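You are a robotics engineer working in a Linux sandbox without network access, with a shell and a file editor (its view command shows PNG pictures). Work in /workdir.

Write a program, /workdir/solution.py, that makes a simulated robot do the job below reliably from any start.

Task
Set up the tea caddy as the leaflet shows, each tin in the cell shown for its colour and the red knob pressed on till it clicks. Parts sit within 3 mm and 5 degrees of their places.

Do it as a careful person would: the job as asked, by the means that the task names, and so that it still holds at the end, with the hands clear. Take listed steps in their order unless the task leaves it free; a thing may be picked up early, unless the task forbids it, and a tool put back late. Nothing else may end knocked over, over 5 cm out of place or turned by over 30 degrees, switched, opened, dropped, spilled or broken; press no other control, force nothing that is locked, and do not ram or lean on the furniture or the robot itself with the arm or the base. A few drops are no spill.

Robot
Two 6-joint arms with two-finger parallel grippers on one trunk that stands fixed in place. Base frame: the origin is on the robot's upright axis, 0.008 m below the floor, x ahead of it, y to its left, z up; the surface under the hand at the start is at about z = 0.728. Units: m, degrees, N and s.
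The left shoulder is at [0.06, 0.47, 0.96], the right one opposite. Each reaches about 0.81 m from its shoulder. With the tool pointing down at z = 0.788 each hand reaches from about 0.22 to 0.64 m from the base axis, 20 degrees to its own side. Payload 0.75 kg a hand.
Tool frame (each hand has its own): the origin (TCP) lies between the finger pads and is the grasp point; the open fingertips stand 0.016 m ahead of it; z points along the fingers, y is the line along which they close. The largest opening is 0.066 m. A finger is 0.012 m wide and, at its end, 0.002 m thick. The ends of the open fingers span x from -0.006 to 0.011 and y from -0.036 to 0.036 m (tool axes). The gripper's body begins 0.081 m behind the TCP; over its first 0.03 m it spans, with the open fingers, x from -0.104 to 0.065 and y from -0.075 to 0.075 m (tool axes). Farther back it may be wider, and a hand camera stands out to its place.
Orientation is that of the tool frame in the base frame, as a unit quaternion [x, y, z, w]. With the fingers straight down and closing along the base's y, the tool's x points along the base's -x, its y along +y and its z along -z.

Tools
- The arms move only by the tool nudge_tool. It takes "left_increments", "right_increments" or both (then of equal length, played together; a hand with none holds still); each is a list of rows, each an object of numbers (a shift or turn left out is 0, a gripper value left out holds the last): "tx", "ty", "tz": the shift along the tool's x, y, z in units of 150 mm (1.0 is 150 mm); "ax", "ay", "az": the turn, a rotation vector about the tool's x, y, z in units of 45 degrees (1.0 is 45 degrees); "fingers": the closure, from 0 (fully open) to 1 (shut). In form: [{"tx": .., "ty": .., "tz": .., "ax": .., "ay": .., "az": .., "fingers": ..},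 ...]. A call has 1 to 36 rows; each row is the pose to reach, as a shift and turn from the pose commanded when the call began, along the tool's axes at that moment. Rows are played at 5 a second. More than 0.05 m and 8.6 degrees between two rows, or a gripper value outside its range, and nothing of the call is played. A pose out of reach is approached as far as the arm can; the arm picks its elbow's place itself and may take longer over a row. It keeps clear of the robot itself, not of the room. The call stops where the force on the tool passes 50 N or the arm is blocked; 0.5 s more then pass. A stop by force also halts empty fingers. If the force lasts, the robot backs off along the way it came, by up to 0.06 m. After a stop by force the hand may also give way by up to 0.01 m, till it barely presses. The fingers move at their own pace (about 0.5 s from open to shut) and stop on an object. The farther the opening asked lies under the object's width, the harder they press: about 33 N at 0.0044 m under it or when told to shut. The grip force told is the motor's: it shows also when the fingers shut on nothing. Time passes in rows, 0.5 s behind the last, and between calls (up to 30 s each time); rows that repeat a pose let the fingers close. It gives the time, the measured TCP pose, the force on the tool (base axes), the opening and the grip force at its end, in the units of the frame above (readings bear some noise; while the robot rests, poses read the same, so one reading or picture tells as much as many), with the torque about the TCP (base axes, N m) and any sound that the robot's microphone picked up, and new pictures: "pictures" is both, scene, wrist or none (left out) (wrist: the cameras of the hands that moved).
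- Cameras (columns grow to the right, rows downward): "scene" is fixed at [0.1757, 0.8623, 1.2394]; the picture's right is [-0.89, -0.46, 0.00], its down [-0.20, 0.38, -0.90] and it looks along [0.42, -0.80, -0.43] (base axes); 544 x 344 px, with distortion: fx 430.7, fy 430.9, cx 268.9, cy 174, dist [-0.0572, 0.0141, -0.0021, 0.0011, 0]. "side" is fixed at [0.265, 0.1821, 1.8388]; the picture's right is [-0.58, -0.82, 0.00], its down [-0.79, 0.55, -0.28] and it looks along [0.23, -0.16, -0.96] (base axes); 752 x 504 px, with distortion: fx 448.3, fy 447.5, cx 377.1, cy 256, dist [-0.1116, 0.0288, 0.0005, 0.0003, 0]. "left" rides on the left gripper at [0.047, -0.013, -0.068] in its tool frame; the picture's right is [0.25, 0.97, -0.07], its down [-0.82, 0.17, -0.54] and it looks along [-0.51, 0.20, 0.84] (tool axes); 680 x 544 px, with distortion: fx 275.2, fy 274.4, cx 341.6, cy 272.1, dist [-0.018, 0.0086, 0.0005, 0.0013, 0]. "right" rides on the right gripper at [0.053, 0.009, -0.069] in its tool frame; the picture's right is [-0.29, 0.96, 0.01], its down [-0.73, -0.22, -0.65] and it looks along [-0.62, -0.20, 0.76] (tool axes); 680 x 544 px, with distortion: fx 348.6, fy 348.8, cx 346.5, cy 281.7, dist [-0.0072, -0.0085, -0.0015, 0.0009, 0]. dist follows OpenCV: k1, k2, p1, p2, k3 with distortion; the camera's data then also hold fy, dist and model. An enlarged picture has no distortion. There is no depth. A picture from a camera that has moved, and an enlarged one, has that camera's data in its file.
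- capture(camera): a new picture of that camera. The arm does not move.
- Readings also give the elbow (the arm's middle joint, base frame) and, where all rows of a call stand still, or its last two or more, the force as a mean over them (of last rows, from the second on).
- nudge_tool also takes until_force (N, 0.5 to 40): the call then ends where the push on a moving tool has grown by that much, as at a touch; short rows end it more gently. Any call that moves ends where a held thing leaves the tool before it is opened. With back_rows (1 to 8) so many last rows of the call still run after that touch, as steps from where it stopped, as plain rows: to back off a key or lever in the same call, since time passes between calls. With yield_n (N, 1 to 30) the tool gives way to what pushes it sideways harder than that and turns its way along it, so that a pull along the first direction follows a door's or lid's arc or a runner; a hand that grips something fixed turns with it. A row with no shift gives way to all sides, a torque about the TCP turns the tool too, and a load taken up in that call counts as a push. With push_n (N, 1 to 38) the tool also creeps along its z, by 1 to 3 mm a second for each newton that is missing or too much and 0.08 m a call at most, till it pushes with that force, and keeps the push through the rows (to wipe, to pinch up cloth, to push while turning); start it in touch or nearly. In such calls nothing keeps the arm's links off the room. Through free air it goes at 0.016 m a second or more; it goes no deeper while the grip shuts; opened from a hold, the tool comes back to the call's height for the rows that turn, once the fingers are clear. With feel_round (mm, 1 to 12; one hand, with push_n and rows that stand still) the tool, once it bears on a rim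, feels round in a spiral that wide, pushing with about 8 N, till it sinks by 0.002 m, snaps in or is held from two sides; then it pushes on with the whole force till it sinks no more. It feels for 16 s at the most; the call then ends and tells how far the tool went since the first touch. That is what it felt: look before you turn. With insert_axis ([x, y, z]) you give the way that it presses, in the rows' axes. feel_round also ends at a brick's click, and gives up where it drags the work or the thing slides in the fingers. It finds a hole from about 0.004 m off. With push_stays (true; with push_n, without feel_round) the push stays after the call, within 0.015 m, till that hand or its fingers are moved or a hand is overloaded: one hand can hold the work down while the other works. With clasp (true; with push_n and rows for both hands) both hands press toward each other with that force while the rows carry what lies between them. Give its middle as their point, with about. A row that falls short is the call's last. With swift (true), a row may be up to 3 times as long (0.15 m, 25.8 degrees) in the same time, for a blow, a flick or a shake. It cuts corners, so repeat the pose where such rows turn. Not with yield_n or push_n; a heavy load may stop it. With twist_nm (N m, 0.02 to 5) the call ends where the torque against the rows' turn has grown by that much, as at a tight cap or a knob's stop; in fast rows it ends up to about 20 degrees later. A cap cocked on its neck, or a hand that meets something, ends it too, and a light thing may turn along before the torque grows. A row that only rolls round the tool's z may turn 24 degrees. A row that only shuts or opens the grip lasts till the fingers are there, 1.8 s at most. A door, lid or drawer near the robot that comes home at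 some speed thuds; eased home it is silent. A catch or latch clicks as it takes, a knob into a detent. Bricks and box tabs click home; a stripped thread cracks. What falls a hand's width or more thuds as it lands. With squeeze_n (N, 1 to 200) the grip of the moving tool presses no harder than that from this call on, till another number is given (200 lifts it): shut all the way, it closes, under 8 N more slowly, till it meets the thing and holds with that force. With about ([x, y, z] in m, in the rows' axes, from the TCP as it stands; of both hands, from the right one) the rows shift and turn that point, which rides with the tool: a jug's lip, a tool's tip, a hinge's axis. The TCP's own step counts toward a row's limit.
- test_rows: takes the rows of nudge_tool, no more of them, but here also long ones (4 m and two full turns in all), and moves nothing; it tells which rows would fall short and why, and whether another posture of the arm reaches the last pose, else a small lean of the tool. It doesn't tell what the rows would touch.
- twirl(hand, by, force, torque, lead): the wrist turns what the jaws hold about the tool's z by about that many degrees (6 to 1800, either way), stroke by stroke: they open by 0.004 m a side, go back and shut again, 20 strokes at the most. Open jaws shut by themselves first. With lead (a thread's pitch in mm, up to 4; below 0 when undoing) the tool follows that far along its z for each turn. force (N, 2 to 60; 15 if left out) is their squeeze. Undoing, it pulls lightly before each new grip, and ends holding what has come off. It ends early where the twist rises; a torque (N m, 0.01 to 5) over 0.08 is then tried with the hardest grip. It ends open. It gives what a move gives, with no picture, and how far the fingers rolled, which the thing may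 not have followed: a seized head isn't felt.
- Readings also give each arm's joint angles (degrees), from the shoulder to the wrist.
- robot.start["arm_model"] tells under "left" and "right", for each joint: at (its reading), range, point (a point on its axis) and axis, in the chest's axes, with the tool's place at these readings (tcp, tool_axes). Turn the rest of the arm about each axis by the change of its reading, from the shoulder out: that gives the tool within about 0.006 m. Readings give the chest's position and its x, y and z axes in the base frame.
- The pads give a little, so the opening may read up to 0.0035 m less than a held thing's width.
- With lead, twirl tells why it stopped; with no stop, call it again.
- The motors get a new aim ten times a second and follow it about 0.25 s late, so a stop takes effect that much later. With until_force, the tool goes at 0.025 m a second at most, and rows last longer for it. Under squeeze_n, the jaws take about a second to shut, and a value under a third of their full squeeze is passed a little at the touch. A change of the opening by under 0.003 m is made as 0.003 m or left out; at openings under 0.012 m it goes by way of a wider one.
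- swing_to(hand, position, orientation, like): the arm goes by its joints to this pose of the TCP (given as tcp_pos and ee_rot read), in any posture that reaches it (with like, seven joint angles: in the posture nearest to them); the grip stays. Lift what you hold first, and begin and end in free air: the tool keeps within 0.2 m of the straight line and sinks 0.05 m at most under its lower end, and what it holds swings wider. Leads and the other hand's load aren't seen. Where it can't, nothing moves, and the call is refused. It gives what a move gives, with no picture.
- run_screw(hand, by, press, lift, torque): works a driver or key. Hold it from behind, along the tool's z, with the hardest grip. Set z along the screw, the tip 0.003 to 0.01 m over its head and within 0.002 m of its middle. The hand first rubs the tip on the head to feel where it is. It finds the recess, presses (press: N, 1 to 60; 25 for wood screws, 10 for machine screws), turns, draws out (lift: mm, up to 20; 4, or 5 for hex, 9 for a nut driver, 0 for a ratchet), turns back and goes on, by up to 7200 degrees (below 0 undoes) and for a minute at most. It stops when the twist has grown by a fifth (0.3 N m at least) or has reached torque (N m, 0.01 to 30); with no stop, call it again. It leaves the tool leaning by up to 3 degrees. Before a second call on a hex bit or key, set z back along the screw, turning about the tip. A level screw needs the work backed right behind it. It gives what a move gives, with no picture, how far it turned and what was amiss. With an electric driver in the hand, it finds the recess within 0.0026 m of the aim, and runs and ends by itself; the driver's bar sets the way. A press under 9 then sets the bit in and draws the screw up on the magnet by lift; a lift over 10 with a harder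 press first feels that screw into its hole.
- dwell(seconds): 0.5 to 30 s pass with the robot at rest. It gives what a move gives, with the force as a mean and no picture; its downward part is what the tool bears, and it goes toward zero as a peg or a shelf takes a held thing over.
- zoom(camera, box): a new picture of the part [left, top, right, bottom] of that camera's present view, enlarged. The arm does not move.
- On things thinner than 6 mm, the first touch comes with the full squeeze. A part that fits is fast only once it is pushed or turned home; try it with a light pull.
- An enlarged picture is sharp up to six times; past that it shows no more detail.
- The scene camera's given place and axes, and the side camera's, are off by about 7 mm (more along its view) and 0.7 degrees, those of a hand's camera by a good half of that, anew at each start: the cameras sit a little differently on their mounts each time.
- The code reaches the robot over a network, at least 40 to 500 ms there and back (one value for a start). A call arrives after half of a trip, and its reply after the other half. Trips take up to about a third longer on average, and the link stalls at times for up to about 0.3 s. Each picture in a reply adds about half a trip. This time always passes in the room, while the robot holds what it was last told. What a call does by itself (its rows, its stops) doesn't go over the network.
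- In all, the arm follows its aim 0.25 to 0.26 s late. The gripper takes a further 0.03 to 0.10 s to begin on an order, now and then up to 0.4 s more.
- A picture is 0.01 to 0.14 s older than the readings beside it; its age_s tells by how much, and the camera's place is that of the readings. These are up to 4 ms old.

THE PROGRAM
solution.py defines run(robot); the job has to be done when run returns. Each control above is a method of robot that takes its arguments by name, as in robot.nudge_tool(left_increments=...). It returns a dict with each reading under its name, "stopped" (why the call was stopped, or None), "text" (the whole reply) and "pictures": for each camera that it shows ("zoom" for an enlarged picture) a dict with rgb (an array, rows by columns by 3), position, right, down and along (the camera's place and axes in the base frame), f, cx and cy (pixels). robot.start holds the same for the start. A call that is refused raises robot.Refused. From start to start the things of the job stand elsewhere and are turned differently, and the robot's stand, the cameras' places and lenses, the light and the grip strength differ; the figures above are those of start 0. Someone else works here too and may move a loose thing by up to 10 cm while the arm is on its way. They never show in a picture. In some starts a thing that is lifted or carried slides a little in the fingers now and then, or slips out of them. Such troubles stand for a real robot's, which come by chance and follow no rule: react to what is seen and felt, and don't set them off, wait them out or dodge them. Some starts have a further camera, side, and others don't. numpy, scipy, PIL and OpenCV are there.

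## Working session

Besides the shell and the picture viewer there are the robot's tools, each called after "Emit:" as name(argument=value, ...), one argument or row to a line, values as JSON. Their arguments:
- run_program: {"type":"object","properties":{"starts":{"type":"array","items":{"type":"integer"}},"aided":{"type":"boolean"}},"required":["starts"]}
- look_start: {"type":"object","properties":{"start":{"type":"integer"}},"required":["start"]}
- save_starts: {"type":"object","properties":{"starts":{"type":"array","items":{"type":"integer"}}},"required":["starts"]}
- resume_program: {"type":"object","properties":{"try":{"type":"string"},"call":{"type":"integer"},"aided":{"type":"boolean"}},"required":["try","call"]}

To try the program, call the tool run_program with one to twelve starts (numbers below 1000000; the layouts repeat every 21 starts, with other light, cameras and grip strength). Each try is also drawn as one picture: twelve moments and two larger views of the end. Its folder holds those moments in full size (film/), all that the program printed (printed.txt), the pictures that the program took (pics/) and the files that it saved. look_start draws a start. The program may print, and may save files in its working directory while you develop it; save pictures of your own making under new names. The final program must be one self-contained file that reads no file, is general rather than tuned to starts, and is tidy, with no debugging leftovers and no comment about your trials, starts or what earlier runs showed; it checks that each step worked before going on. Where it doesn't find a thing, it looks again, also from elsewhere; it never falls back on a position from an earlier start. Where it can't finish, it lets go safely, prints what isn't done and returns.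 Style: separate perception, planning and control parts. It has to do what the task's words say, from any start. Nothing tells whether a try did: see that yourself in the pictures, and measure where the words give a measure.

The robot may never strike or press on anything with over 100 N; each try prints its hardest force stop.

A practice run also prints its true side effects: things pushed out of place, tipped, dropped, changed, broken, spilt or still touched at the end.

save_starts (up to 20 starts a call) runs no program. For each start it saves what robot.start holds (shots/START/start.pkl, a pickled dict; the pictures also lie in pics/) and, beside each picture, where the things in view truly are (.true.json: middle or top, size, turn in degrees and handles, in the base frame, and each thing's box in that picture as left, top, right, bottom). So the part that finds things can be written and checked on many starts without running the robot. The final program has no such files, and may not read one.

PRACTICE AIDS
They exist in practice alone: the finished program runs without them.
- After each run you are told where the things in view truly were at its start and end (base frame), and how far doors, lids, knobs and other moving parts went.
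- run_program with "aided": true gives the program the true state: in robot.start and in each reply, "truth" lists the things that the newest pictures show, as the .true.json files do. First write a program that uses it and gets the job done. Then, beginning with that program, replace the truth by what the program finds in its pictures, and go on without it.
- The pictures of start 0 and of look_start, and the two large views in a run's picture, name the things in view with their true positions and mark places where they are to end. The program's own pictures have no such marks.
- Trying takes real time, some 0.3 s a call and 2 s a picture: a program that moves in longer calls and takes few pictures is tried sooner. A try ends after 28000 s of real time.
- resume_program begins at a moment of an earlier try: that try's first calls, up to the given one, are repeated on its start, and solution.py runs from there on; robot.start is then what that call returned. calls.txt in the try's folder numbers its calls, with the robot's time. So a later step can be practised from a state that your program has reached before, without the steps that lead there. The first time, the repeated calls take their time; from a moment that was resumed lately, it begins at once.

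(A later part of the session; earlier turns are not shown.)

```bash
cd /workdir && cat src/e_vision.py src/f_calibration.py src/g_tracking.py
```

```text
# =============================================================================
# Perception: pictures, and fitting the shapes' edges to them
# =============================================================================

def camera_pose(picture):
    u, _, v = np.linalg.svd(np.array([picture["right"], picture["down"], picture["along"]]).T)
    return pose(u @ v, picture["position"])


def chroma(rgb):
    log = np.log(np.asarray(rgb, np.float32) + 6)
    return log[..., :2] - log[..., 1:]


class View:
    """A picture, its lens and the frame of the camera that took it."""

    def __init__(self, picture, camera, masks=()):
        self.rgb, self.camera, self.masks = np.ascontiguousarray(picture["rgb"]), camera, list(masks)
        self.focal = np.array([picture["f"], picture.get("fy", picture["f"])])
        self.middle = np.array([picture["cx"], picture["cy"]]) - 0.5
        self.dist = np.array(picture.get("dist", np.zeros(5)), float)
        self.size = np.array(self.rgb.shape[1::-1])

    def project(self, points):
        """Pixels of base-frame points; far outside the picture for points that the lens can't see."""
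        q = apply(inverse(self.camera.T), points)
        x, y = np.moveaxis(q[..., :2] / np.maximum(q[..., 2:], 1e-4), -1, 0)
        k1, k2, p1, p2, k3 = self.dist
        r = x * x + y * y
        bent = r < 4
        gain = 1 + bent * r * (k1 + r * (k2 + r * k3))
        return np.stack([x * gain + bent * (2 * p1 * x * y + p2 * (r + 2 * x * x)),
                         y * gain + bent * (p1 * (r + 2 * y * y) + 2 * p2 * x * y)], -1) * self.focal + self.middle

    def rays(self, pixels):
        flat = ((np.asarray(pixels, float) - self.middle) / self.focal).reshape(-1, 1, 2)
        flat = cv2.undistortPoints(flat, np.eye(3), self.dist)[:, 0]
        return unit(np.c_[flat, np.ones(len(flat))]) @ self.camera.T[:3, :3].T

    def holds(self, pixels, margin=3):
        return np.all((pixels > margin) & (pixels < self.size - 1 - margin), axis=-1)

    def colours(self, pixels):
        """The picture's colours at an array of pixels with two leading axes."""
        return cv2.remap(self.rgb, pixels.astype(np.float32), None, cv2.INTER_LINEAR, borderMode=cv2.BORDER_REPLICATE)


def first_hits(eye, points, bodies):
    """For rays from eye through points: share of the way to the first body met, and that body's index."""
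    nearest, index = np.full(len(points), np.inf), np.full(len(points), -1)
    directions = unit(points - eye)
    for k, body in enumerate(bodies):
        to_centre = body.outside(body.shape.centre) - eye
        near = np.flatnonzero(to_centre @ to_centre - np.maximum(directions @ to_centre, 0) ** 2
                              < (body.shape.radius * body.scale) ** 2)
        if len(near):
            local_eye = body.inside(eye)
            t = body.shape.hit(local_eye, body.inside(points[near]) - local_eye)
            closer = t < nearest[near]
            nearest[near[closer]], index[near[closer]] = t[closer], k
    return nearest, index


class Edges:
    """The edge samples of one body that one view should show, and the colour step expected at each."""

    def __init__(self, view, body, scene):
        self.view, self.body = view, body
        eye, R = view.camera.p, body.T[:3, :3]
        samples = np.vstack([body.shape.paint, body.shape.edge_samples(body.inside(eye))])
        points, out = body.outside(samples[:, 0]), samples[:, 2] @ R.T
        pixels = view.project(points)
        across = np.linalg.norm(np.cross(samples[:, 1] @ R.T, unit(points - eye)), axis=1)
        keep = np.flatnonzero(view.holds(pixels, 4) & (across > 0.3))
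        travelled = np.cumsum(np.minimum(np.linalg.norm(np.diff(pixels[keep], axis=0, prepend=0), axis=1), 7)) // 7
        keep = keep[np.diff(travelled, prepend=-1) > 0]
        scene = list(scene) + view.masks
        keep = keep[first_hits(eye, points[keep] + 0.2 * MM * out[keep], scene)[0] > 1]
        samples, points, out = samples[keep], points[keep], out[keep]
        aside = unit(np.cross(samples[:, 1] @ R.T, points - eye))
        aside *= np.where((aside * out).sum(1) < 0, -1, 1)[:, None]
        pixel = np.linalg.norm(points - eye, axis=1, keepdims=True) / view.focal[0]
        behind = first_hits(eye, points + 2.5 * pixel * aside, scene)[1]
        behind[keep < len(body.shape.paint)] = -2
        palette = [b.colour for b in scene] + ["white", "table"]
        self.step = np.array(CHROMA[body.colour]) - np.array([CHROMA[colour] for colour in palette])[behind]
        self.darker = (body.colour in DARK_COLOURS) - np.isin(palette, DARK_COLOURS).astype(int)[behind]
        self.outline = (np.linalg.norm(self.step, axis=1) > 0.1) | (self.darker != 0)
        self.glossy = body.shape is TIN   # its side mirrors the surroundings, so only its lid counts as outline
        if self.glossy:
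            self.outline &= samples[:, 0, 2] > (TIN_HEIGHT - 2) * MM
        self.local, self.along, self.aside = samples[:, 0], samples[:, 1], aside @ R

    def __len__(self):
        return len(self.local)

    def place(self):
        """Project the samples; `pull` is how a point's movement shifts its edge in the picture."""
        view, R = self.view, self.body.T[:3, :3]
        self.points = self.body.outside(self.local)
        self.pixels = view.project(self.points)
        slopes = np.stack([view.project(self.points + 1e-5 * d) - self.pixels for d in np.eye(3)], -1) / 1e-5
        self.tangent = unit(np.einsum("nij,nj->ni", slopes, self.along @ R.T))
        self.normal = self.tangent[:, ::-1] * (1, -1)
        self.pull = np.einsum("ni,nij->nj", self.normal, slopes)
        flip = np.where((self.pull * (self.aside @ R.T)).sum(1) < 0, -1, 1)[:, None]
        self.normal, self.pull = self.normal * flip, self.pull * flip

    def candidates(self, reach, count=5):
        """Offsets (px along the normal) and weights of the likeliest picture edges near each sample."""
        offsets = np.arange(-reach - 3, reach + 4)
        line = self.pixels[:, None] + offsets[:, None] * self.normal[:, None]
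        profile = np.mean([self.view.colours(line + a * self.tangent[:, None]) for a in (-3, -1.5, 0, 1.5, 3)],
                          axis=0, dtype=np.float32)
        change = profile[:, 4:-2] - profile[:, 2:-4]
        light = change.mean(2)
        slope = np.sqrt(light ** 2 + 2 * ((change - light[..., None]) ** 2).sum(2))
        inner, outer = (profile[:, :-6] + profile[:, 1:-5]) / 2, (profile[:, 6:] + profile[:, 5:-1]) / 2
        contrast = slope / ((inner + outer).mean(2) / 2 + 25)
        expected = self.step[:, None]
        size = np.linalg.norm(expected, axis=2)
        found = chroma(inner) - chroma(outer)
        share = np.clip((found * expected).sum(2) / (size ** 2 + 1e-6), 0.7, 1.2)
        misfit = np.linalg.norm(found - share[..., None] * expected, axis=2) / (0.16 + 0.12 * size)
        rise = self.darker[:, None] * np.log((outer.max(2) + 6) / (inner.max(2) + 6))
        likeness = np.exp(-misfit ** 2 / 2) * np.where(self.darker[:, None] == 0, 1, np.clip(rise / 0.4, 0, 1))
        weight = contrast ** 2 / (contrast ** 2 + 0.1 ** 2) * np.maximum(likeness, 0.15 * self.glossy)
        before, after = np.roll(slope, 1, 1), np.roll(slope, -1, 1)
        weight *= (slope >= before) & (slope > after) & self.view.holds(line[:, 3:-3])
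        weight[:, [0, -1]] = 0
        where = offsets[3:-3] + np.clip((before - after) / (2 * np.minimum(before + after - 2 * slope, -1e-6)), -1, 1)
        best = np.argsort(-weight, axis=1)[:, :count]
        return np.take_along_axis(where, best, 1), np.take_along_axis(weight, best, 1)


class Fit:
    """Moves the loose frames until the bodies' edges lie on the edges in the views.

    sights are pairs of a view and a body. loose maps a frame to how far it may be off: six spreads (shift, turn, in its own axes)
    or a matrix whose columns are independent twists.
    """

    def __init__(self, sights, scene, loose, rounds=(1.0, 0.35, 0.08)):
        self.frames = list(loose)
        self.spreads = [np.diag(s) if np.ndim(s) == 1 else s for s in loose.values()]
        self.starts = [f.local.copy() for f in self.frames]
        self.cuts = np.cumsum([0] + [s.shape[1] for s in self.spreads])
        self.state = np.zeros(self.cuts[-1])
        self.covariance = np.eye(len(self.state))
        self.edges = []
        for width in rounds:
            self.edges = [e for e in (Edges(v, b, scene) for v, b in sights) if len(e)]
            if self.edges:
                self._settle(width)

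    def _jacobian(self, edges):
        columns = []
        for frame, spread in zip(self.frames, self.spreads):
            sign = int(edges.body.rides_on(frame)) - int(edges.view.camera.rides_on(frame))
            T = frame.T
            moment = np.cross(edges.points - T[:3, 3], edges.pull)
            columns.append(sign * np.c_[edges.pull @ T[:3, :3], moment @ T[:3, :3]] @ spread)
        return np.hstack(columns)

    def _settle(self, width):
        """Softly assign picture edges to samples, ever more narrowly, and solve for the state."""
        parts = []
        for edges in self.edges:
            edges.place()
            J = self._jacobian(edges)
            blur = np.clip(width * np.linalg.norm(J, axis=1), 1.2, 30)
            parts.append((J, blur, *edges.candidates(int(2.2 * np.percentile(blur, 80)) + 2), edges.outline))
        J, blur, offsets, weights, outline = (np.concatenate(p) for p in zip(*parts))
        start = self.state.copy()
        for narrowing in np.geomspace(1, 0.2, 10):
            sigma = np.maximum(blur * narrowing, 0.8)
            gaps = offsets - (J @ (self.state - start))[:, None]
            belief = weights * np.exp(-0.5 * (gaps / sigma[:, None]) ** 2)
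            total = belief.sum(1)
            aim = (belief * offsets).sum(1) / (total + 1e-9)
            trust = total / (total + 0.15) * np.where(outline, 1, 0.6 / sigma) / (2.5 + 0.5 * sigma ** 2)
            information = J.T @ (J * trust[:, None]) + np.eye(len(start))
            self.state = np.linalg.solve(information, J.T @ (trust * (aim + J @ start)))
        self.covariance = np.linalg.inv(information)
        gaps = offsets - (J @ (self.state - start))[:, None]
        matched = ((np.abs(gaps) < 1.6) & (weights > 0.08)).any(1)
        ends = np.cumsum([len(e) for e in self.edges])[:-1]
        for edges, part, gap in zip(self.edges, np.split(matched, ends), np.split(aim - J @ (self.state - start), ends)):
            edges.matched, edges.gap = part, gap
        self._write(self.state)

    def _write(self, state):
        for k, frame in enumerate(self.frames):
            frame.local = self.starts[k] @ twist(self.spreads[k] @ state[self.cuts[k]:self.cuts[k + 1]])

    def undo(self):
        self._write(0 * self.state)

    def redo(self):
        self._write(self.state)

    def support(self, body=None):
        """How many outline samples found their edge, and their share in the direction where it is least."""
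        edges = [e for e in self.edges if body in (None, e.body)]
        pulls = unit(np.vstack([e.pull[e.outline] for e in edges] + [np.zeros((0, 3))]))
        found = pulls[np.concatenate([e.matched[e.outline] for e in edges] + [np.zeros(0, bool)])]
        shares = np.linalg.solve(pulls.T @ pulls + 3 * np.eye(3), found.T @ found + 2.4 * np.eye(3))
        return len(found), float(np.linalg.eigvals(shares).real.min())


def spreads(shifts, turns):
    """Spreads for a fit, from mm and degrees."""
    return np.r_[np.ones(3) * shifts * MM, np.ones(3) * turns * DEG]


class Shot:
    """A hand camera's picture, with both arms as they stood."""

    def __init__(self, picture, arm, other):
        self.picture = picture
        self.limb, self.other = (Limb(a.chain, a.q, a.width) for a in (arm, other))
        self.view = View(picture, self.limb.camera, self.limb.fingers + self.other.bodies)

    def refresh(self):
        self.limb.place()
        self.other.place()


def calibrate_mount(chain, shots):
    """Find the camera's place on the hand from the outlines of the fingers."""
    camera, sights = Frame(chain.mount), []
    for shot in shots:
        fingers = [Body(f.name, f.shape, f.colour, f.local) for f in shot.limb.fingers]
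        view = View(shot.picture, camera, fingers)
        sights += [(view, finger) for finger in fingers]
    fit = Fit(sights, [], {camera: spreads((3, 3, 6), 0.25)}, rounds=(1.3, 0.8, 0.4, 0.2, 0.1))
    if fit.support()[1] < 0.4:
        raise Trouble(f"the {chain.name} camera doesn't show its fingers clearly")
    chain.mount = camera.local
    return fit


class Calibration:
    """Joint errors, the parts' scale and the caddy's pose, from the cameras' poses relative to the caddy."""

    ARM_SPREADS = np.array([0.7, 0.5, 0.6, 2.5, 2.5, 3.5, 0, 0.6, 1.2, 4, 4, 0, 0.25, 0.25, 0.25]) * DEG

    def __init__(self, chains, caddy):
        self.chains, self.mounts = chains, [chain.mount for chain in chains]
        self.caddy, self.guess = caddy, caddy.T.copy()
        self.sightings, self.state = {}, np.zeros(35)

    def add(self, shot, aside=None):
        """Locate a shot's camera by the caddy's edges. aside: how far (px) the caddy appears from a rough guess."""
        camera, limb, caddy = shot.view.camera, shot.limb, self.caddy
        spread = np.diag(spreads(6, 1.5))
        if aside is not None:
            middle = caddy.at(0, 0, RIM / 2)
            pixel = np.clip(shot.view.project(middle), 0, shot.view.size)
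            camera.put(pose(turn(np.cross(*shot.view.rays([pixel + aside, pixel]))) @ camera.T[:3, :3], camera.p), limb.tool)
            spread = spread_about(camera, pose(camera.T[:3, :3], middle), spreads((7, 7, 20), 3))
        fit = Fit([(shot.view, caddy)], [caddy], {camera: spread}, rounds=(1, 0.8, 0.6, 0.3, 0.12, 0.03))
        seen = inverse(caddy.T) @ camera.T
        seen[:3, 3] /= caddy.scale
        shot.refresh()
        count, share = fit.support()
        if count > 50 and share > 0.5:
            covariance = spread @ fit.covariance @ spread.T + np.diag(spreads(0.3, 0.06) ** 2)
            whiten = np.linalg.cholesky(np.linalg.inv(covariance)).T
            self.sightings[shot] = (limb.chain, limb.q, limb.chain.levers(limb.q), seen, whiten)

    def _adopt(self, x):
        for chain, mount, values in zip(self.chains, self.mounts, x[:30].reshape(2, 15) * self.ARM_SPREADS):
            chain.offsets, chain.sag = values[:6], values[6:12]
            chain.mount = shift(PINCH) @ pose(turn(values[12:])) @ shift(-PINCH) @ mount
        self.caddy.scale = 1 + 0.06 * x[30]
        self.caddy.put(self.guess @ twist(np.r_[0.05 * x[31:34], 0, 0, 0.2 * x[34]]))

    def _misfits(self, x):
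        self._adopt(x)
        gaps = [whiten @ difference(self.caddy.T @ pose(seen[:3, :3], self.caddy.scale * seen[:3, 3]),
                                    chain.forward(q + chain.offsets + chain.sag * levers) @ chain.mount)
                for chain, q, levers, seen, whiten in self.sightings.values()]
        return np.concatenate([x] + [gap / (1 + gap @ gap / 30) ** 0.25 for gap in gaps])

    def solve(self):
        self.state = least_squares(self._misfits, self.state, ftol=1e-3, max_nfev=20).x
        self._adopt(self.state)


def spread_about(body, T, spread):
    """The body's twists for spreads that are given about another pose."""
    A = inverse(body.T) @ T
    R = A[:3, :3]
    return np.block([[R, np.cross(A[:3, 3], R.T).T], [0 * R, R]]) * spread


class Eyes:
    """Takes pictures with the hand cameras and keeps the world's poses up to date."""

    def __init__(self, robot, world, arms):
        self.robot, self.world, self.arms = robot, world, arms

    def _other(self, arm):
        return self.arms[arm is self.arms[0]]

    def shot(self, arm):
        return Shot(self.robot.capture(camera=arm.name)["pictures"][arm.name], arm, self._other(arm))

    def views(self, arm, focus=None):
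        """The arm's present view, and an enlargement around the focus points if that shows more."""
        masks = arm.fingers + self._other(arm).bodies
        views = [View(self.robot.capture(camera=arm.name)["pictures"][arm.name], arm.camera, masks)]
        if focus is not None:
            pixels, size = views[0].project(focus), views[0].size
            half = size / 2 * max(np.max((np.ptp(pixels, axis=0) + 50) / size), 0.25)
            if half[0] < 0.33 * size[0] and views[0].holds(pixels).any():
                middle = np.clip((pixels.min(0) + pixels.max(0)) / 2, half, size - half)
                box = [int(v) for v in np.r_[middle - half, middle + half]]
                views.append(View(self.robot.zoom(camera=arm.name, box=box)["pictures"]["zoom"], arm.camera, masks))
        return views

    def fit(self, views, loose, rounds=(1.0, 0.5, 0.2, 0.06)):
        """Fit the loose bodies, and trim the poses of the hands that look."""
        bodies = list(loose)
        looking = [arm for arm in self.arms if any(view.camera is arm.camera for view in views)]
        hands = {arm.tool: spreads(1.0, 0.3) for arm in looking}
        return Fit(list(itertools.product(views, bodies)), [*self.world.things, self.world.trunk], {**loose, **hands}, rounds)

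    def track(self, views, loose, least=0.4):
        """Update the loose bodies from the views; return those that aren't where they were thought to be."""
        for wider in (1, 3):
            fit = self.fit(views, {body: wider * spread for body, spread in loose.items()})
            lost = [body for body in loose if fit.support(body)[0] < 8 or fit.support(body)[1] < least]
            if not lost:
                break
            fit.undo()
        for arm in self.arms:
            arm.adopt_trim()
        return lost
```

```bash
cd /workdir && cat src/f_finding.py src/h_planning.py
```

```text
# Brightness against the table's, as a logarithm, for the colours that have no hue.
BRIGHTNESS = {"white": (0.2, 9), "black": (-9, -0.5), "grey": (-9, -0.45)}
LYING = pose(turn(Y * np.pi / 2))


def resemblance(tones, colour):
    """How much each tone (two chroma values and the brightness) looks like the colour, from 0 to 1."""
    hue = np.array(CHROMA[colour], np.float32)
    share = np.clip(tones[..., :2] @ hue / (hue @ hue + 1e-6), 0.6, 1.2)
    misfit = ((tones[..., :2] - share[..., None] * hue) ** 2).sum(-1) / (0.07 + 0.13 * norm(hue)) ** 2
    misfit += ((tones[..., 2] - np.clip(tones[..., 2], *BRIGHTNESS.get(colour, (-1.2, 9)))) / 0.1) ** 2
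    return np.exp(-misfit / 2)


def pixel_grid(view, step):
    return np.stack(np.meshgrid(*(np.arange(0, n, step) + (step - 1) / 2 for n in view.size)), -1)


def tones_of(view, world):
    """The picture's chroma and brightness, balanced on the table top."""
    rgb = cv2.GaussianBlur(view.rgb, (3, 3), 0)
    tones = np.dstack([chroma(rgb), np.log(rgb.max(2) + np.float32(6))])
    pixels, eye = pixel_grid(view, 12).reshape(-1, 2), view.camera.p
    rays = view.rays(pixels)
    spots = eye + rays * (eye[2] - world.table) / np.maximum(-rays[:, 2:], 1e-3)
    bare = (np.abs(spots[:, :2] - (0.48, 0)) < (0.25, 0.55)).all(1) & (first_hits(eye, spots, world.things + view.masks)[1] < 0)
    columns, rows = pixels[bare if bare.sum() > 30 else ...].astype(int).T
    return tones - np.median(tones[rows, columns], axis=0) + np.float32([*CHROMA["table"], 0])


class Search:
    """Finds things on the table: the views vote by colour for poses, and the edges decide among the best."""

    STEP = 6 * MM

    def __init__(self, views, world, middle=(0.52, 0), reach=(0.34, 0.66)):
        self.views, self.world = views, world
        self.tones = [cv2.resize(tones_of(view, world), None, fx=1 / 4, fy=1 / 4, interpolation=cv2.INTER_AREA) for view in views]
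        self.rays = [view.rays(pixel_grid(view, 4).reshape(-1, 2)) for view in views]
        self.covered = [np.zeros(len(rays), bool) for rays in self.rays]
        spans = [np.arange(m - r - 0.12, m + r + 0.12, self.STEP) for m, r in zip(middle, reach)]
        self.grid = np.stack(np.meshgrid(*spans, indexing="ij"), -1)
        self.allowed = (np.abs(self.grid - middle[:2]) < reach).all(-1)
        self.levels = {}
        self.cover([world.trunk], masks=True)

    def cover(self, bodies, masks=False):
        """Leave out the pixels that these bodies explain."""
        for view, rays, covered in zip(self.views, self.rays, self.covered):
            covered |= first_hits(view.camera.p, view.camera.p + rays, [*bodies, *view.masks * masks])[1] >= 0

    def _cells(self, level):
        """For each view, the pixel that shows each grid point at this level (-1 for none)."""
        if level not in self.levels:
            points = np.dstack([self.grid, np.full(self.allowed.shape, self.world.table + (level + 0.5) * self.STEP)])
            pixels = [view.project(points) for view in self.views]
            self.levels[level] = [np.where(view.holds(p), (p + 0.5) // 4 @ (1, view.size[0] // 4), -1).astype(np.int16)
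                                  for view, p in zip(self.views, pixels)]
        return self.levels[level]

    def votes(self, body, stances, count=1):
        """The best poses of the body; a stance is its pose over the table's origin."""
        likeness = [np.r_[resemblance(t, body.colour).ravel() * ~c, 0] for t, c in zip(self.tones, self.covered)]
        free = [np.r_[~covered, 0] for covered in self.covered]
        shares, scores = {}, np.zeros((len(stances), *self.allowed.shape), np.float32)
        for probes, sign in zip(body.shape.probes(), (1, -0.9)):
            for stance, score in zip(stances, scores):
                points = apply(stance, probes * body.scale) / self.STEP
                weights = np.clip(points[:, 2], 0.1, None) ** (3 if body.shape is TIN else 0)
                for (x, y, z), weight in zip(points, sign * weights / weights.sum()):
                    level = max(int(z), 0)
                    if level not in shares:
                        cells = self._cells(level)
                        shares[level] = sum(a[c] for a, c in zip(likeness, cells)) / (1 + sum(a[c] for a, c in zip(free, cells)))
                    score += weight * np.roll(shares[level], (-round(x), -round(y)), (0, 1))
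        scores *= self.allowed
        for _ in range(count):
            k, *cell = np.unravel_index(np.argmax(scores), scores.shape)
            spot = self.grid[tuple(cell)]
            yield shift((*spot, self.world.table)) @ stances[k]
            alike = [norm(difference(stances[k], stance)[3:]) < 50 * DEG for stance in stances]
            scores[alike] *= np.linalg.norm(self.grid - spot, axis=-1) > 25 * MM

    def overlaps(self, body, reach=12):
        """For each view, how well the body's silhouette covers its colour when shifted, and the best shift (px)."""
        for view, tones, covered in zip(self.views, self.tones, self.covered):
            merit = (resemblance(tones, body.colour) - 0.4) * ~covered.reshape(tones.shape[:2])
            silhouette = np.zeros(np.add(merit.shape, 2 * reach), np.float32)
            for solid in body.shape.solids:
                pixels = np.clip(view.project(body.outside(solid)) / 4 + reach, -999, 999)
                cv2.fillConvexPoly(silhouette, cv2.convexHull(pixels.astype(np.int32)), 1)
            _, score, _, corner = cv2.minMaxLoc(cv2.matchTemplate(silhouette, merit.astype(np.float32), cv2.TM_CCORR))
            yield score, 4.0 * (reach - np.array(corner))

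    def merit(self, body, T, spread):
        """Fit the body, with what it carries, from this pose on; 0 unless its edges are there."""
        group = self.world.group(body)
        body.put(T)
        fit = Fit(list(itertools.product(self.views, group)), [b for b in self.world.things if not b.lost or b in group],
                  {body: spread_about(body, shift(body.outside(body.shape.centre)), spread)}, (1, 0.6, 0.3, 0.1))
        count, share = fit.support()
        return count * share * (count > 15 and share > 0.35)

    def accept(self, body):
        for b in self.world.group(body):
            b.lost = False
        self.cover(self.world.group(body))

    def locate(self, body):
        """Look for the body standing as it should and, failing that, in the other ways in which it can lie."""
        before = body.T, body.parent
        for stances, spread in stances_of(body):
            merit, T = max([(self.merit(body, T, spread), body.T) for T in self.votes(body, stances, 1 + (body.shape is ROD))],
                           key=lambda option: option[0])
            if merit:
                body.put(T)
                self.accept(body)
                return True
        body.put(*before)
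        return False


def stances_of(body):
    """Groups of poses in which the body can rest over the table's origin, each with the spreads of such a pose."""
    def turned(T, rise=0.0, step=5, middle=0.0, span=180):
        T = shift((rise * MM * Z - apply(T, body.shape.centre) * (1, 1, 0)) * body.scale) @ T
        return [pose(turn(Z * (middle + yaw * DEG))) @ T for yaw in range(-span, span, step)]

    level, round_, askew = spreads((5, 5, 1), (0.1, 0.1, 3)), spreads((5, 5, 1), (0.1, 0.1, 0)), spreads(6, 4)
    if body.shape is TIN:
        return [([pose()], round_), (turned(LYING, TIN_RADIUS, 15), spreads((5, 5, 1), (0.5, 0.5, 8)))]
    if body.shape is KNOB:
        return [([pose()], round_)]
    if body.shape is ROD:
        return [(turned(LYING, rise, 4), askew) for rise in (ROD_AXIS - 3, 11)]
    rise = SLOT_FLOOR if body.shape in (SHORT, LONG, CARD) else 0
    return [(turned(pose(), rise, middle=yaw_of(body.T), span=90), level)]


def find_caddy(search, caddy):
    """A rough pose of the caddy, and how far each picture shows it from there, since the arms aren't calibrated yet."""
    def overlaps(T):
        caddy.put(T)
        return list(zip(*search.overlaps(caddy)))

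    voted = next(search.votes(caddy, stances_of(caddy)[0][0]))
    best = max([voted @ pose(turn(Z * yaw * DEG)) for yaw in range(-40, 41, 4)], key=lambda T: sum(overlaps(T)[0]))
    return overlaps(best)[1]


def find_plates(search, rack, plates):
    """The long divider and the card are easy to tell; the rack's other slots hold the short dividers."""
    *shorts, long, card = plates
    voted = [next(search.votes(plate, stances_of(plate)[0][0])) for plate in (long, card)]
    apart = round(difference(*voted)[1] / (SLOT_PITCH * MM * rack.scale))

    def merit(slot):
        slots = [k for k in range(5) if k not in (slot, slot + apart)] + [slot, slot + apart]
        for plate, k in zip(plates, slots):
            plate.parent, plate.local = rack, shift(np.array([0, (k - 2) * SLOT_PITCH, SLOT_FLOOR]) * MM * rack.scale)
        return search.merit(rack, voted[0] @ inverse(long.local), spreads((5, 5, 1), (0.1, 0.1, 3)))

    options = [slot for slot in range(5) if apart and 0 <= slot + apart < 5]
    if options and merit(max(options, key=merit)):
        search.accept(rack)


def colour_spots(tones, colour):
    """The middle of each round spot of this colour, and the matrix that maps the unit circle to its outline."""
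    mask = (resemblance(tones, colour) > 0.25).astype(np.uint8)
    count, labels, stats, _ = cv2.connectedComponentsWithStats(mask, connectivity=4)
    for k in range(1, count):
        left, top, width, height, area = stats[k]
        if 30 < area < 8000:
            pixels = np.argwhere(labels[top:top + height, left:left + width] == k)[:, ::-1] + (left, top)
            outline = 2 * np.linalg.cholesky(np.cov(pixels.T) + np.eye(2) / 12)
            if area > 0.9 * np.pi * np.linalg.det(outline):
                yield pixels.mean(0), outline


def read_leaflet(view, world):
    """The colours in the leaflet's view from above, back row first and from left to right; None if not seen."""
    tones = tones_of(view, world)
    spots = [spot for colour in ("red", "yellow", "green", "teal", "purple") for spot in colour_spots(tones, colour)]
    middles = np.array([middle for middle, _ in spots])
    cells = np.array([(column, row, 1) for row in range(2) for column in range(4)])
    patch = np.array([(a, b, 0) for a in (-0.15, 0, 0.15) for b in (-0.15, 0, 0.15)])
    best, most = None, 0.3
    for (first, outline), second in itertools.product(spots, middles):
        across, ray = np.linalg.solve(outline, second - first), view.rays([first])[0]
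        right = unit(view.project(view.camera.p + ray + 0.01 * np.cross(ray, Z)) - first)
        if not (2.1 < norm(across) < 3.6 and unit(second - first) @ right > 0.3):
            continue
        axes = np.array([second - first, outline @ (-across[1], across[0])])
        for cell in cells:
            lattice = np.vstack([axes, first - cell[:2] @ axes])
            gaps = np.linalg.norm(((cells @ lattice)[:, None] - middles) @ np.linalg.inv(axes), axis=2)
            near = gaps.min(1) < 0.35
            if near.sum() < 5:
                continue
            lattice = np.linalg.lstsq(cells[near], middles[gaps.argmin(1)[near]], rcond=None)[0]
            lids = np.median(cv2.remap(tones, np.float32((cells[:, None] + patch) @ lattice), None, cv2.INTER_LINEAR), axis=1)
            lids[:, 2] -= np.median(lids[:, 2]) - 0.1
            likeness = np.array([resemblance(lids, colour) for colour in TIN_COLOURS]).T
            rows, columns = linear_sum_assignment(-likeness)
            if likeness[rows, columns].min() > most:
                best, most = tuple(TIN_COLOURS[k] for k in columns), likeness[rows, columns].min()
    return best


# =============================================================================
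# Planning: grips, viewpoints and routes that keep clear of everything
# =============================================================================

class World:
    """What is known of the things on the table."""

    def __init__(self):
        self.trunk = Body("trunk", TRUNK, "grey", pose())
        self.things, self.table, self.scale = [], TABLE_GUESS, 1.0
        self.floor = TABLE_GUESS + 0.19   # hands stay above this until the things are known

    def add(self, name, shape, colour, T):
        self.things.append(Body(name, shape, colour, T, self.scale))
        return self.things[-1]

    def group(self, body):
        return [b for b in self.things if b.rides_on(body)]

    def named(self, name):
        return next(body for body in self.things if body.name == name)


class Obstacles:
    def __init__(self, bodies, floor):
        self.bodies, self.floor = bodies, floor
        self.skins = [body.outside(body.shape.skin) for body in bodies]
        self.lo, self.hi = (np.reshape([f(skin, axis=0) for skin in self.skins], (-1, 3)) for f in (np.min, np.max))

    def gap(self, bodies, most):
        """The least distance between the bodies and the obstacles, counted up to `most`."""
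        for body in bodies:
            skin = body.outside(body.shape.skin)
            lo, hi = skin.min(0) - most, skin.max(0) + most
            most = min(most, skin[:, 2].min() - self.floor)
            for k in np.flatnonzero(np.all((self.lo < hi) & (self.hi > lo), axis=1)):
                mine = skin[np.all((skin > self.lo[k] - most) & (skin < self.hi[k] + most), axis=1)]
                theirs = self.skins[k][np.all((self.skins[k] > lo) & (self.skins[k] < hi), axis=1)]
                most = min(self.bodies[k].distance(mine).min(initial=most), body.distance(theirs).min(initial=most))
                if most < -2 * MM:
                    return float(most)
        return float(most)


def pinch(point, azimuth, lean):
    """The tool's pose when it pinches a point from above, leaning along the azimuth."""
    R = turn(Z * azimuth * DEG) @ turn(Y * (180 - lean) * DEG)
    return pose(R, point - R @ PINCH)


def spun(T, count=24):
    return [T @ pose(turn(Z * 2 * np.pi * k / count)) for k in range(count)]


class Station:
    """Where a part is taken or left: its equally good poses, the hand's way out, and the fingers' opening."""

    def __init__(self, poses, way_out, width, ignore=(), crowd=()):
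        self.poses, self.way_out, self.width, self.ignore, self.crowd = poses, way_out, width, ignore, crowd


class Planner:
    def __init__(self, world, arms):
        self.world, self.arms = world, arms

    def obstacles(self, arm=None, ignore=(), crowd=()):
        """All things but those in this arm's hand; with an arm, also the other arm."""
        bodies = [b for b in self.world.things if b not in ignore and not (arm and b.rides_on(arm.tool))]
        others = [b for other in self.arms if arm and other is not arm for b in other.bodies]
        return Obstacles([*bodies, *others, *crowd, self.world.trunk], self.world.floor)

    @staticmethod
    def ghost(arm, T, width=None):
        return Limb(arm.chain, arm.chain.readings_for(T), arm.width if width is None else width)

    def _best_stand(self, arm, grip, station, obstacles, bound):
        """The cheapest of a station's poses for this grip, if one costs less than the bound."""
        options = []
        for T in station.poses:
            strain = arm.chain.strain(T @ grip)
            if strain <= 1:
                strain = max(strain, arm.chain.strain(shift(station.way_out) @ T @ grip))
            if strain <= 1:
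                options.append((0.5 * strain ** 2 + 0.03 * abs(arm.chain.solve(T @ grip)[5])
                                + 0.3 * (1 + (T @ grip)[2, 2]), T))
        best = None
        for cost, T in sorted(options, key=lambda option: option[0]):
            if cost >= bound:
                break
            gap = 10 * MM
            for share in (0, 0.4, 1):
                gap = obstacles.gap(self.ghost(arm, shift(share * station.way_out) @ T @ grip, station.width).outer, gap)
                total = cost + ((10 * MM - gap) / (6 * MM)) ** 3 if gap > -2 * MM else np.inf
                if total >= bound:
                    break
            else:
                bound, best = total, T
        return bound, best

    def choose(self, arm, part, grips, stations, bound=20.0):
        """The best of the (cost, grip) pairs: its whole cost, the grip and the part's pose at each station."""
        obstacles = [self.obstacles(None, (part, *station.ignore), station.crowd) for station in stations]
        best = None
        for cost, grip in sorted(grips, key=lambda option: option[0]):
            poses = []
            while cost < bound and len(poses) < len(stations):
                more, T = self._best_stand(arm, grip, stations[len(poses)], obstacles[len(poses)], bound - cost)
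                cost = np.inf if T is None else cost + more
                poses.append(T)
            if cost < bound:
                bound, best = cost, (cost, grip, poses)
        return best

    def _waypoints(self, chain, corners):
        """Joint readings, a row apart, along straight lines in joint space."""
        path = [corners[0]]
        for a, b in zip(corners, corners[1:]):
            poses = [chain.forward(q) for q in np.linspace(a, b, 7)]
            steps = np.array([difference(A, B) for A, B in zip(poses, poses[1:])])
            rows = max(6 * np.linalg.norm(steps[:, :3], axis=1).max() / 0.03,
                       6 * np.linalg.norm(steps[:, 3:], axis=1).max() / (6.5 * DEG), np.abs(b - a).max() / (8 * DEG))
            path += list(np.linspace(a, b, int(np.ceil(rows - 0.01)) + 1)[1:])
        return path

    def route(self, arm, goal, width=None):
        """A path to the goal: straight if that is free, else raised and drawn in toward the shoulder."""
        chain, obstacles = arm.chain, self.obstacles(arm)
        ghost = Limb(chain, arm.q, max(arm.width, width or 0))
        load = [Body(b.name, b.shape, b.colour, b.local, b.scale, ghost.tool)
                for b in self.world.things if b.parent is arm.tool]

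        def gap(q):
            ghost.q = q
            ghost.place()
            return obstacles.gap(load + ghost.outer, 25 * MM)

        def lifted(q, rise, draw):
            T = shift(rise * Z) @ chain.forward(q)
            w = chain.wrist(T)
            out = min(max(norm(w[:2]) - draw, min(norm(w[:2]), 0.3)), np.sqrt(max(REACH ** 2 - w[2] ** 2, 0.04)))
            q = chain.solve(shift((out / norm(w[:2]) - 1) * w * (1, 1, 0)) @ T)
            return np.clip(q, chain.limits[:, 0] + 4 * DEG, chain.limits[:, 1] - 4 * DEG)

        start, end = arm.q, chain.readings_for(goal)
        ends = [(chain.forward(q)[:3, 3], gap(q) - 2 * MM) for q in (start, end)]
        if ends[1][1] < -3 * MM:
            return None
        top = max(p[2] for p, _ in ends)
        legs = [(start, ends[0][0], 0.4), (start, ends[0][0], 1), (end, ends[1][0], 1), (end, ends[1][0], 0.4)]
        ways = [[]] + [[lifted(q, share * max(top + rise - p[2], 0), draw * (share == 1)) for q, p, share in legs]
                       for draw in (0, 0.12) for rise in (-0.12, -0.06, 0, 0.04, 0.08, 0.13, 0.2)]
        best, most, least = None, -np.inf, min(5 * MM, *(g for _, g in ends))
        for corners in ways:
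            path, spare = self._waypoints(chain, [start, *corners, end]), 0
            for q in path[1:-1]:
                found = gap(q)
                need = min(22 * MM, *(g + 0.15 * norm(ghost.tool.p - p) for p, g in ends))
                spare = min(spare, found - need)
                if spare <= most or found < least:
                    break
            else:
                best, most = path[1:] or path, spare
                if spare == 0:
                    break
        return best

    @staticmethod
    def gaze(chain, eye, target, roll):
        """The tool's pose with its camera at eye and the target just beyond the fingertips in the picture."""
        sight, wanted = unit(PINCH + 11 * MM * X - chain.mount[:3, 3]), unit(np.subtract(target, eye))
        out = np.subtract(eye, chain.shoulder)
        R = turn(Z * (np.arctan2(out[1], out[0]) + roll * DEG)) @ turn(Y * np.pi)
        R = turn(unit(np.cross(R @ sight, wanted)) * np.arccos(np.clip(R @ sight @ wanted, -1, 1))) @ R
        return pose(R, eye - R @ chain.mount[:3, 3])

    def viewpoints(self, arm, points, distance, elevation, crowd=(), ignore=()):
        """Tool poses from which this arm sees the points, the best first. crowd: bodies that will be near."""
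        chain, target = arm.chain, points.mean(0)
        things = [b for b in self.world.things if b not in ignore and not b.rides_on(arm.tool)] + list(crowd)
        obstacles, options = Obstacles(things + [self.world.trunk], self.world.floor), []
        for azimuth, rise, far in itertools.product(range(0, 360, 20), (-12, 0, 12, 24), (1, 1.25, 1.6)):
            eye = target + far * distance * turn(Z * azimuth * DEG) @ turn(-Y * (elevation + rise) * DEG) @ X
            if norm(eye - chain.shoulder) > REACH + 0.12:
                continue
            cost = 4 * np.mean(first_hits(eye, points, things)[0] < 1) + abs(rise) / 24 + 2 * (far - 1)
            for roll in range(-120, 121, 40):
                T = self.gaze(chain, eye, target, roll)
                if chain.strain(T) < 0.7:
                    options.append((cost + 0.25 * np.abs(chain.solve(T) - arm.q).max(), T))
        for _, T in sorted(options, key=lambda option: option[0]):
            if obstacles.gap(self.ghost(arm, T, OPENING).outer, 40 * MM) > 35 * MM:
                yield T
```

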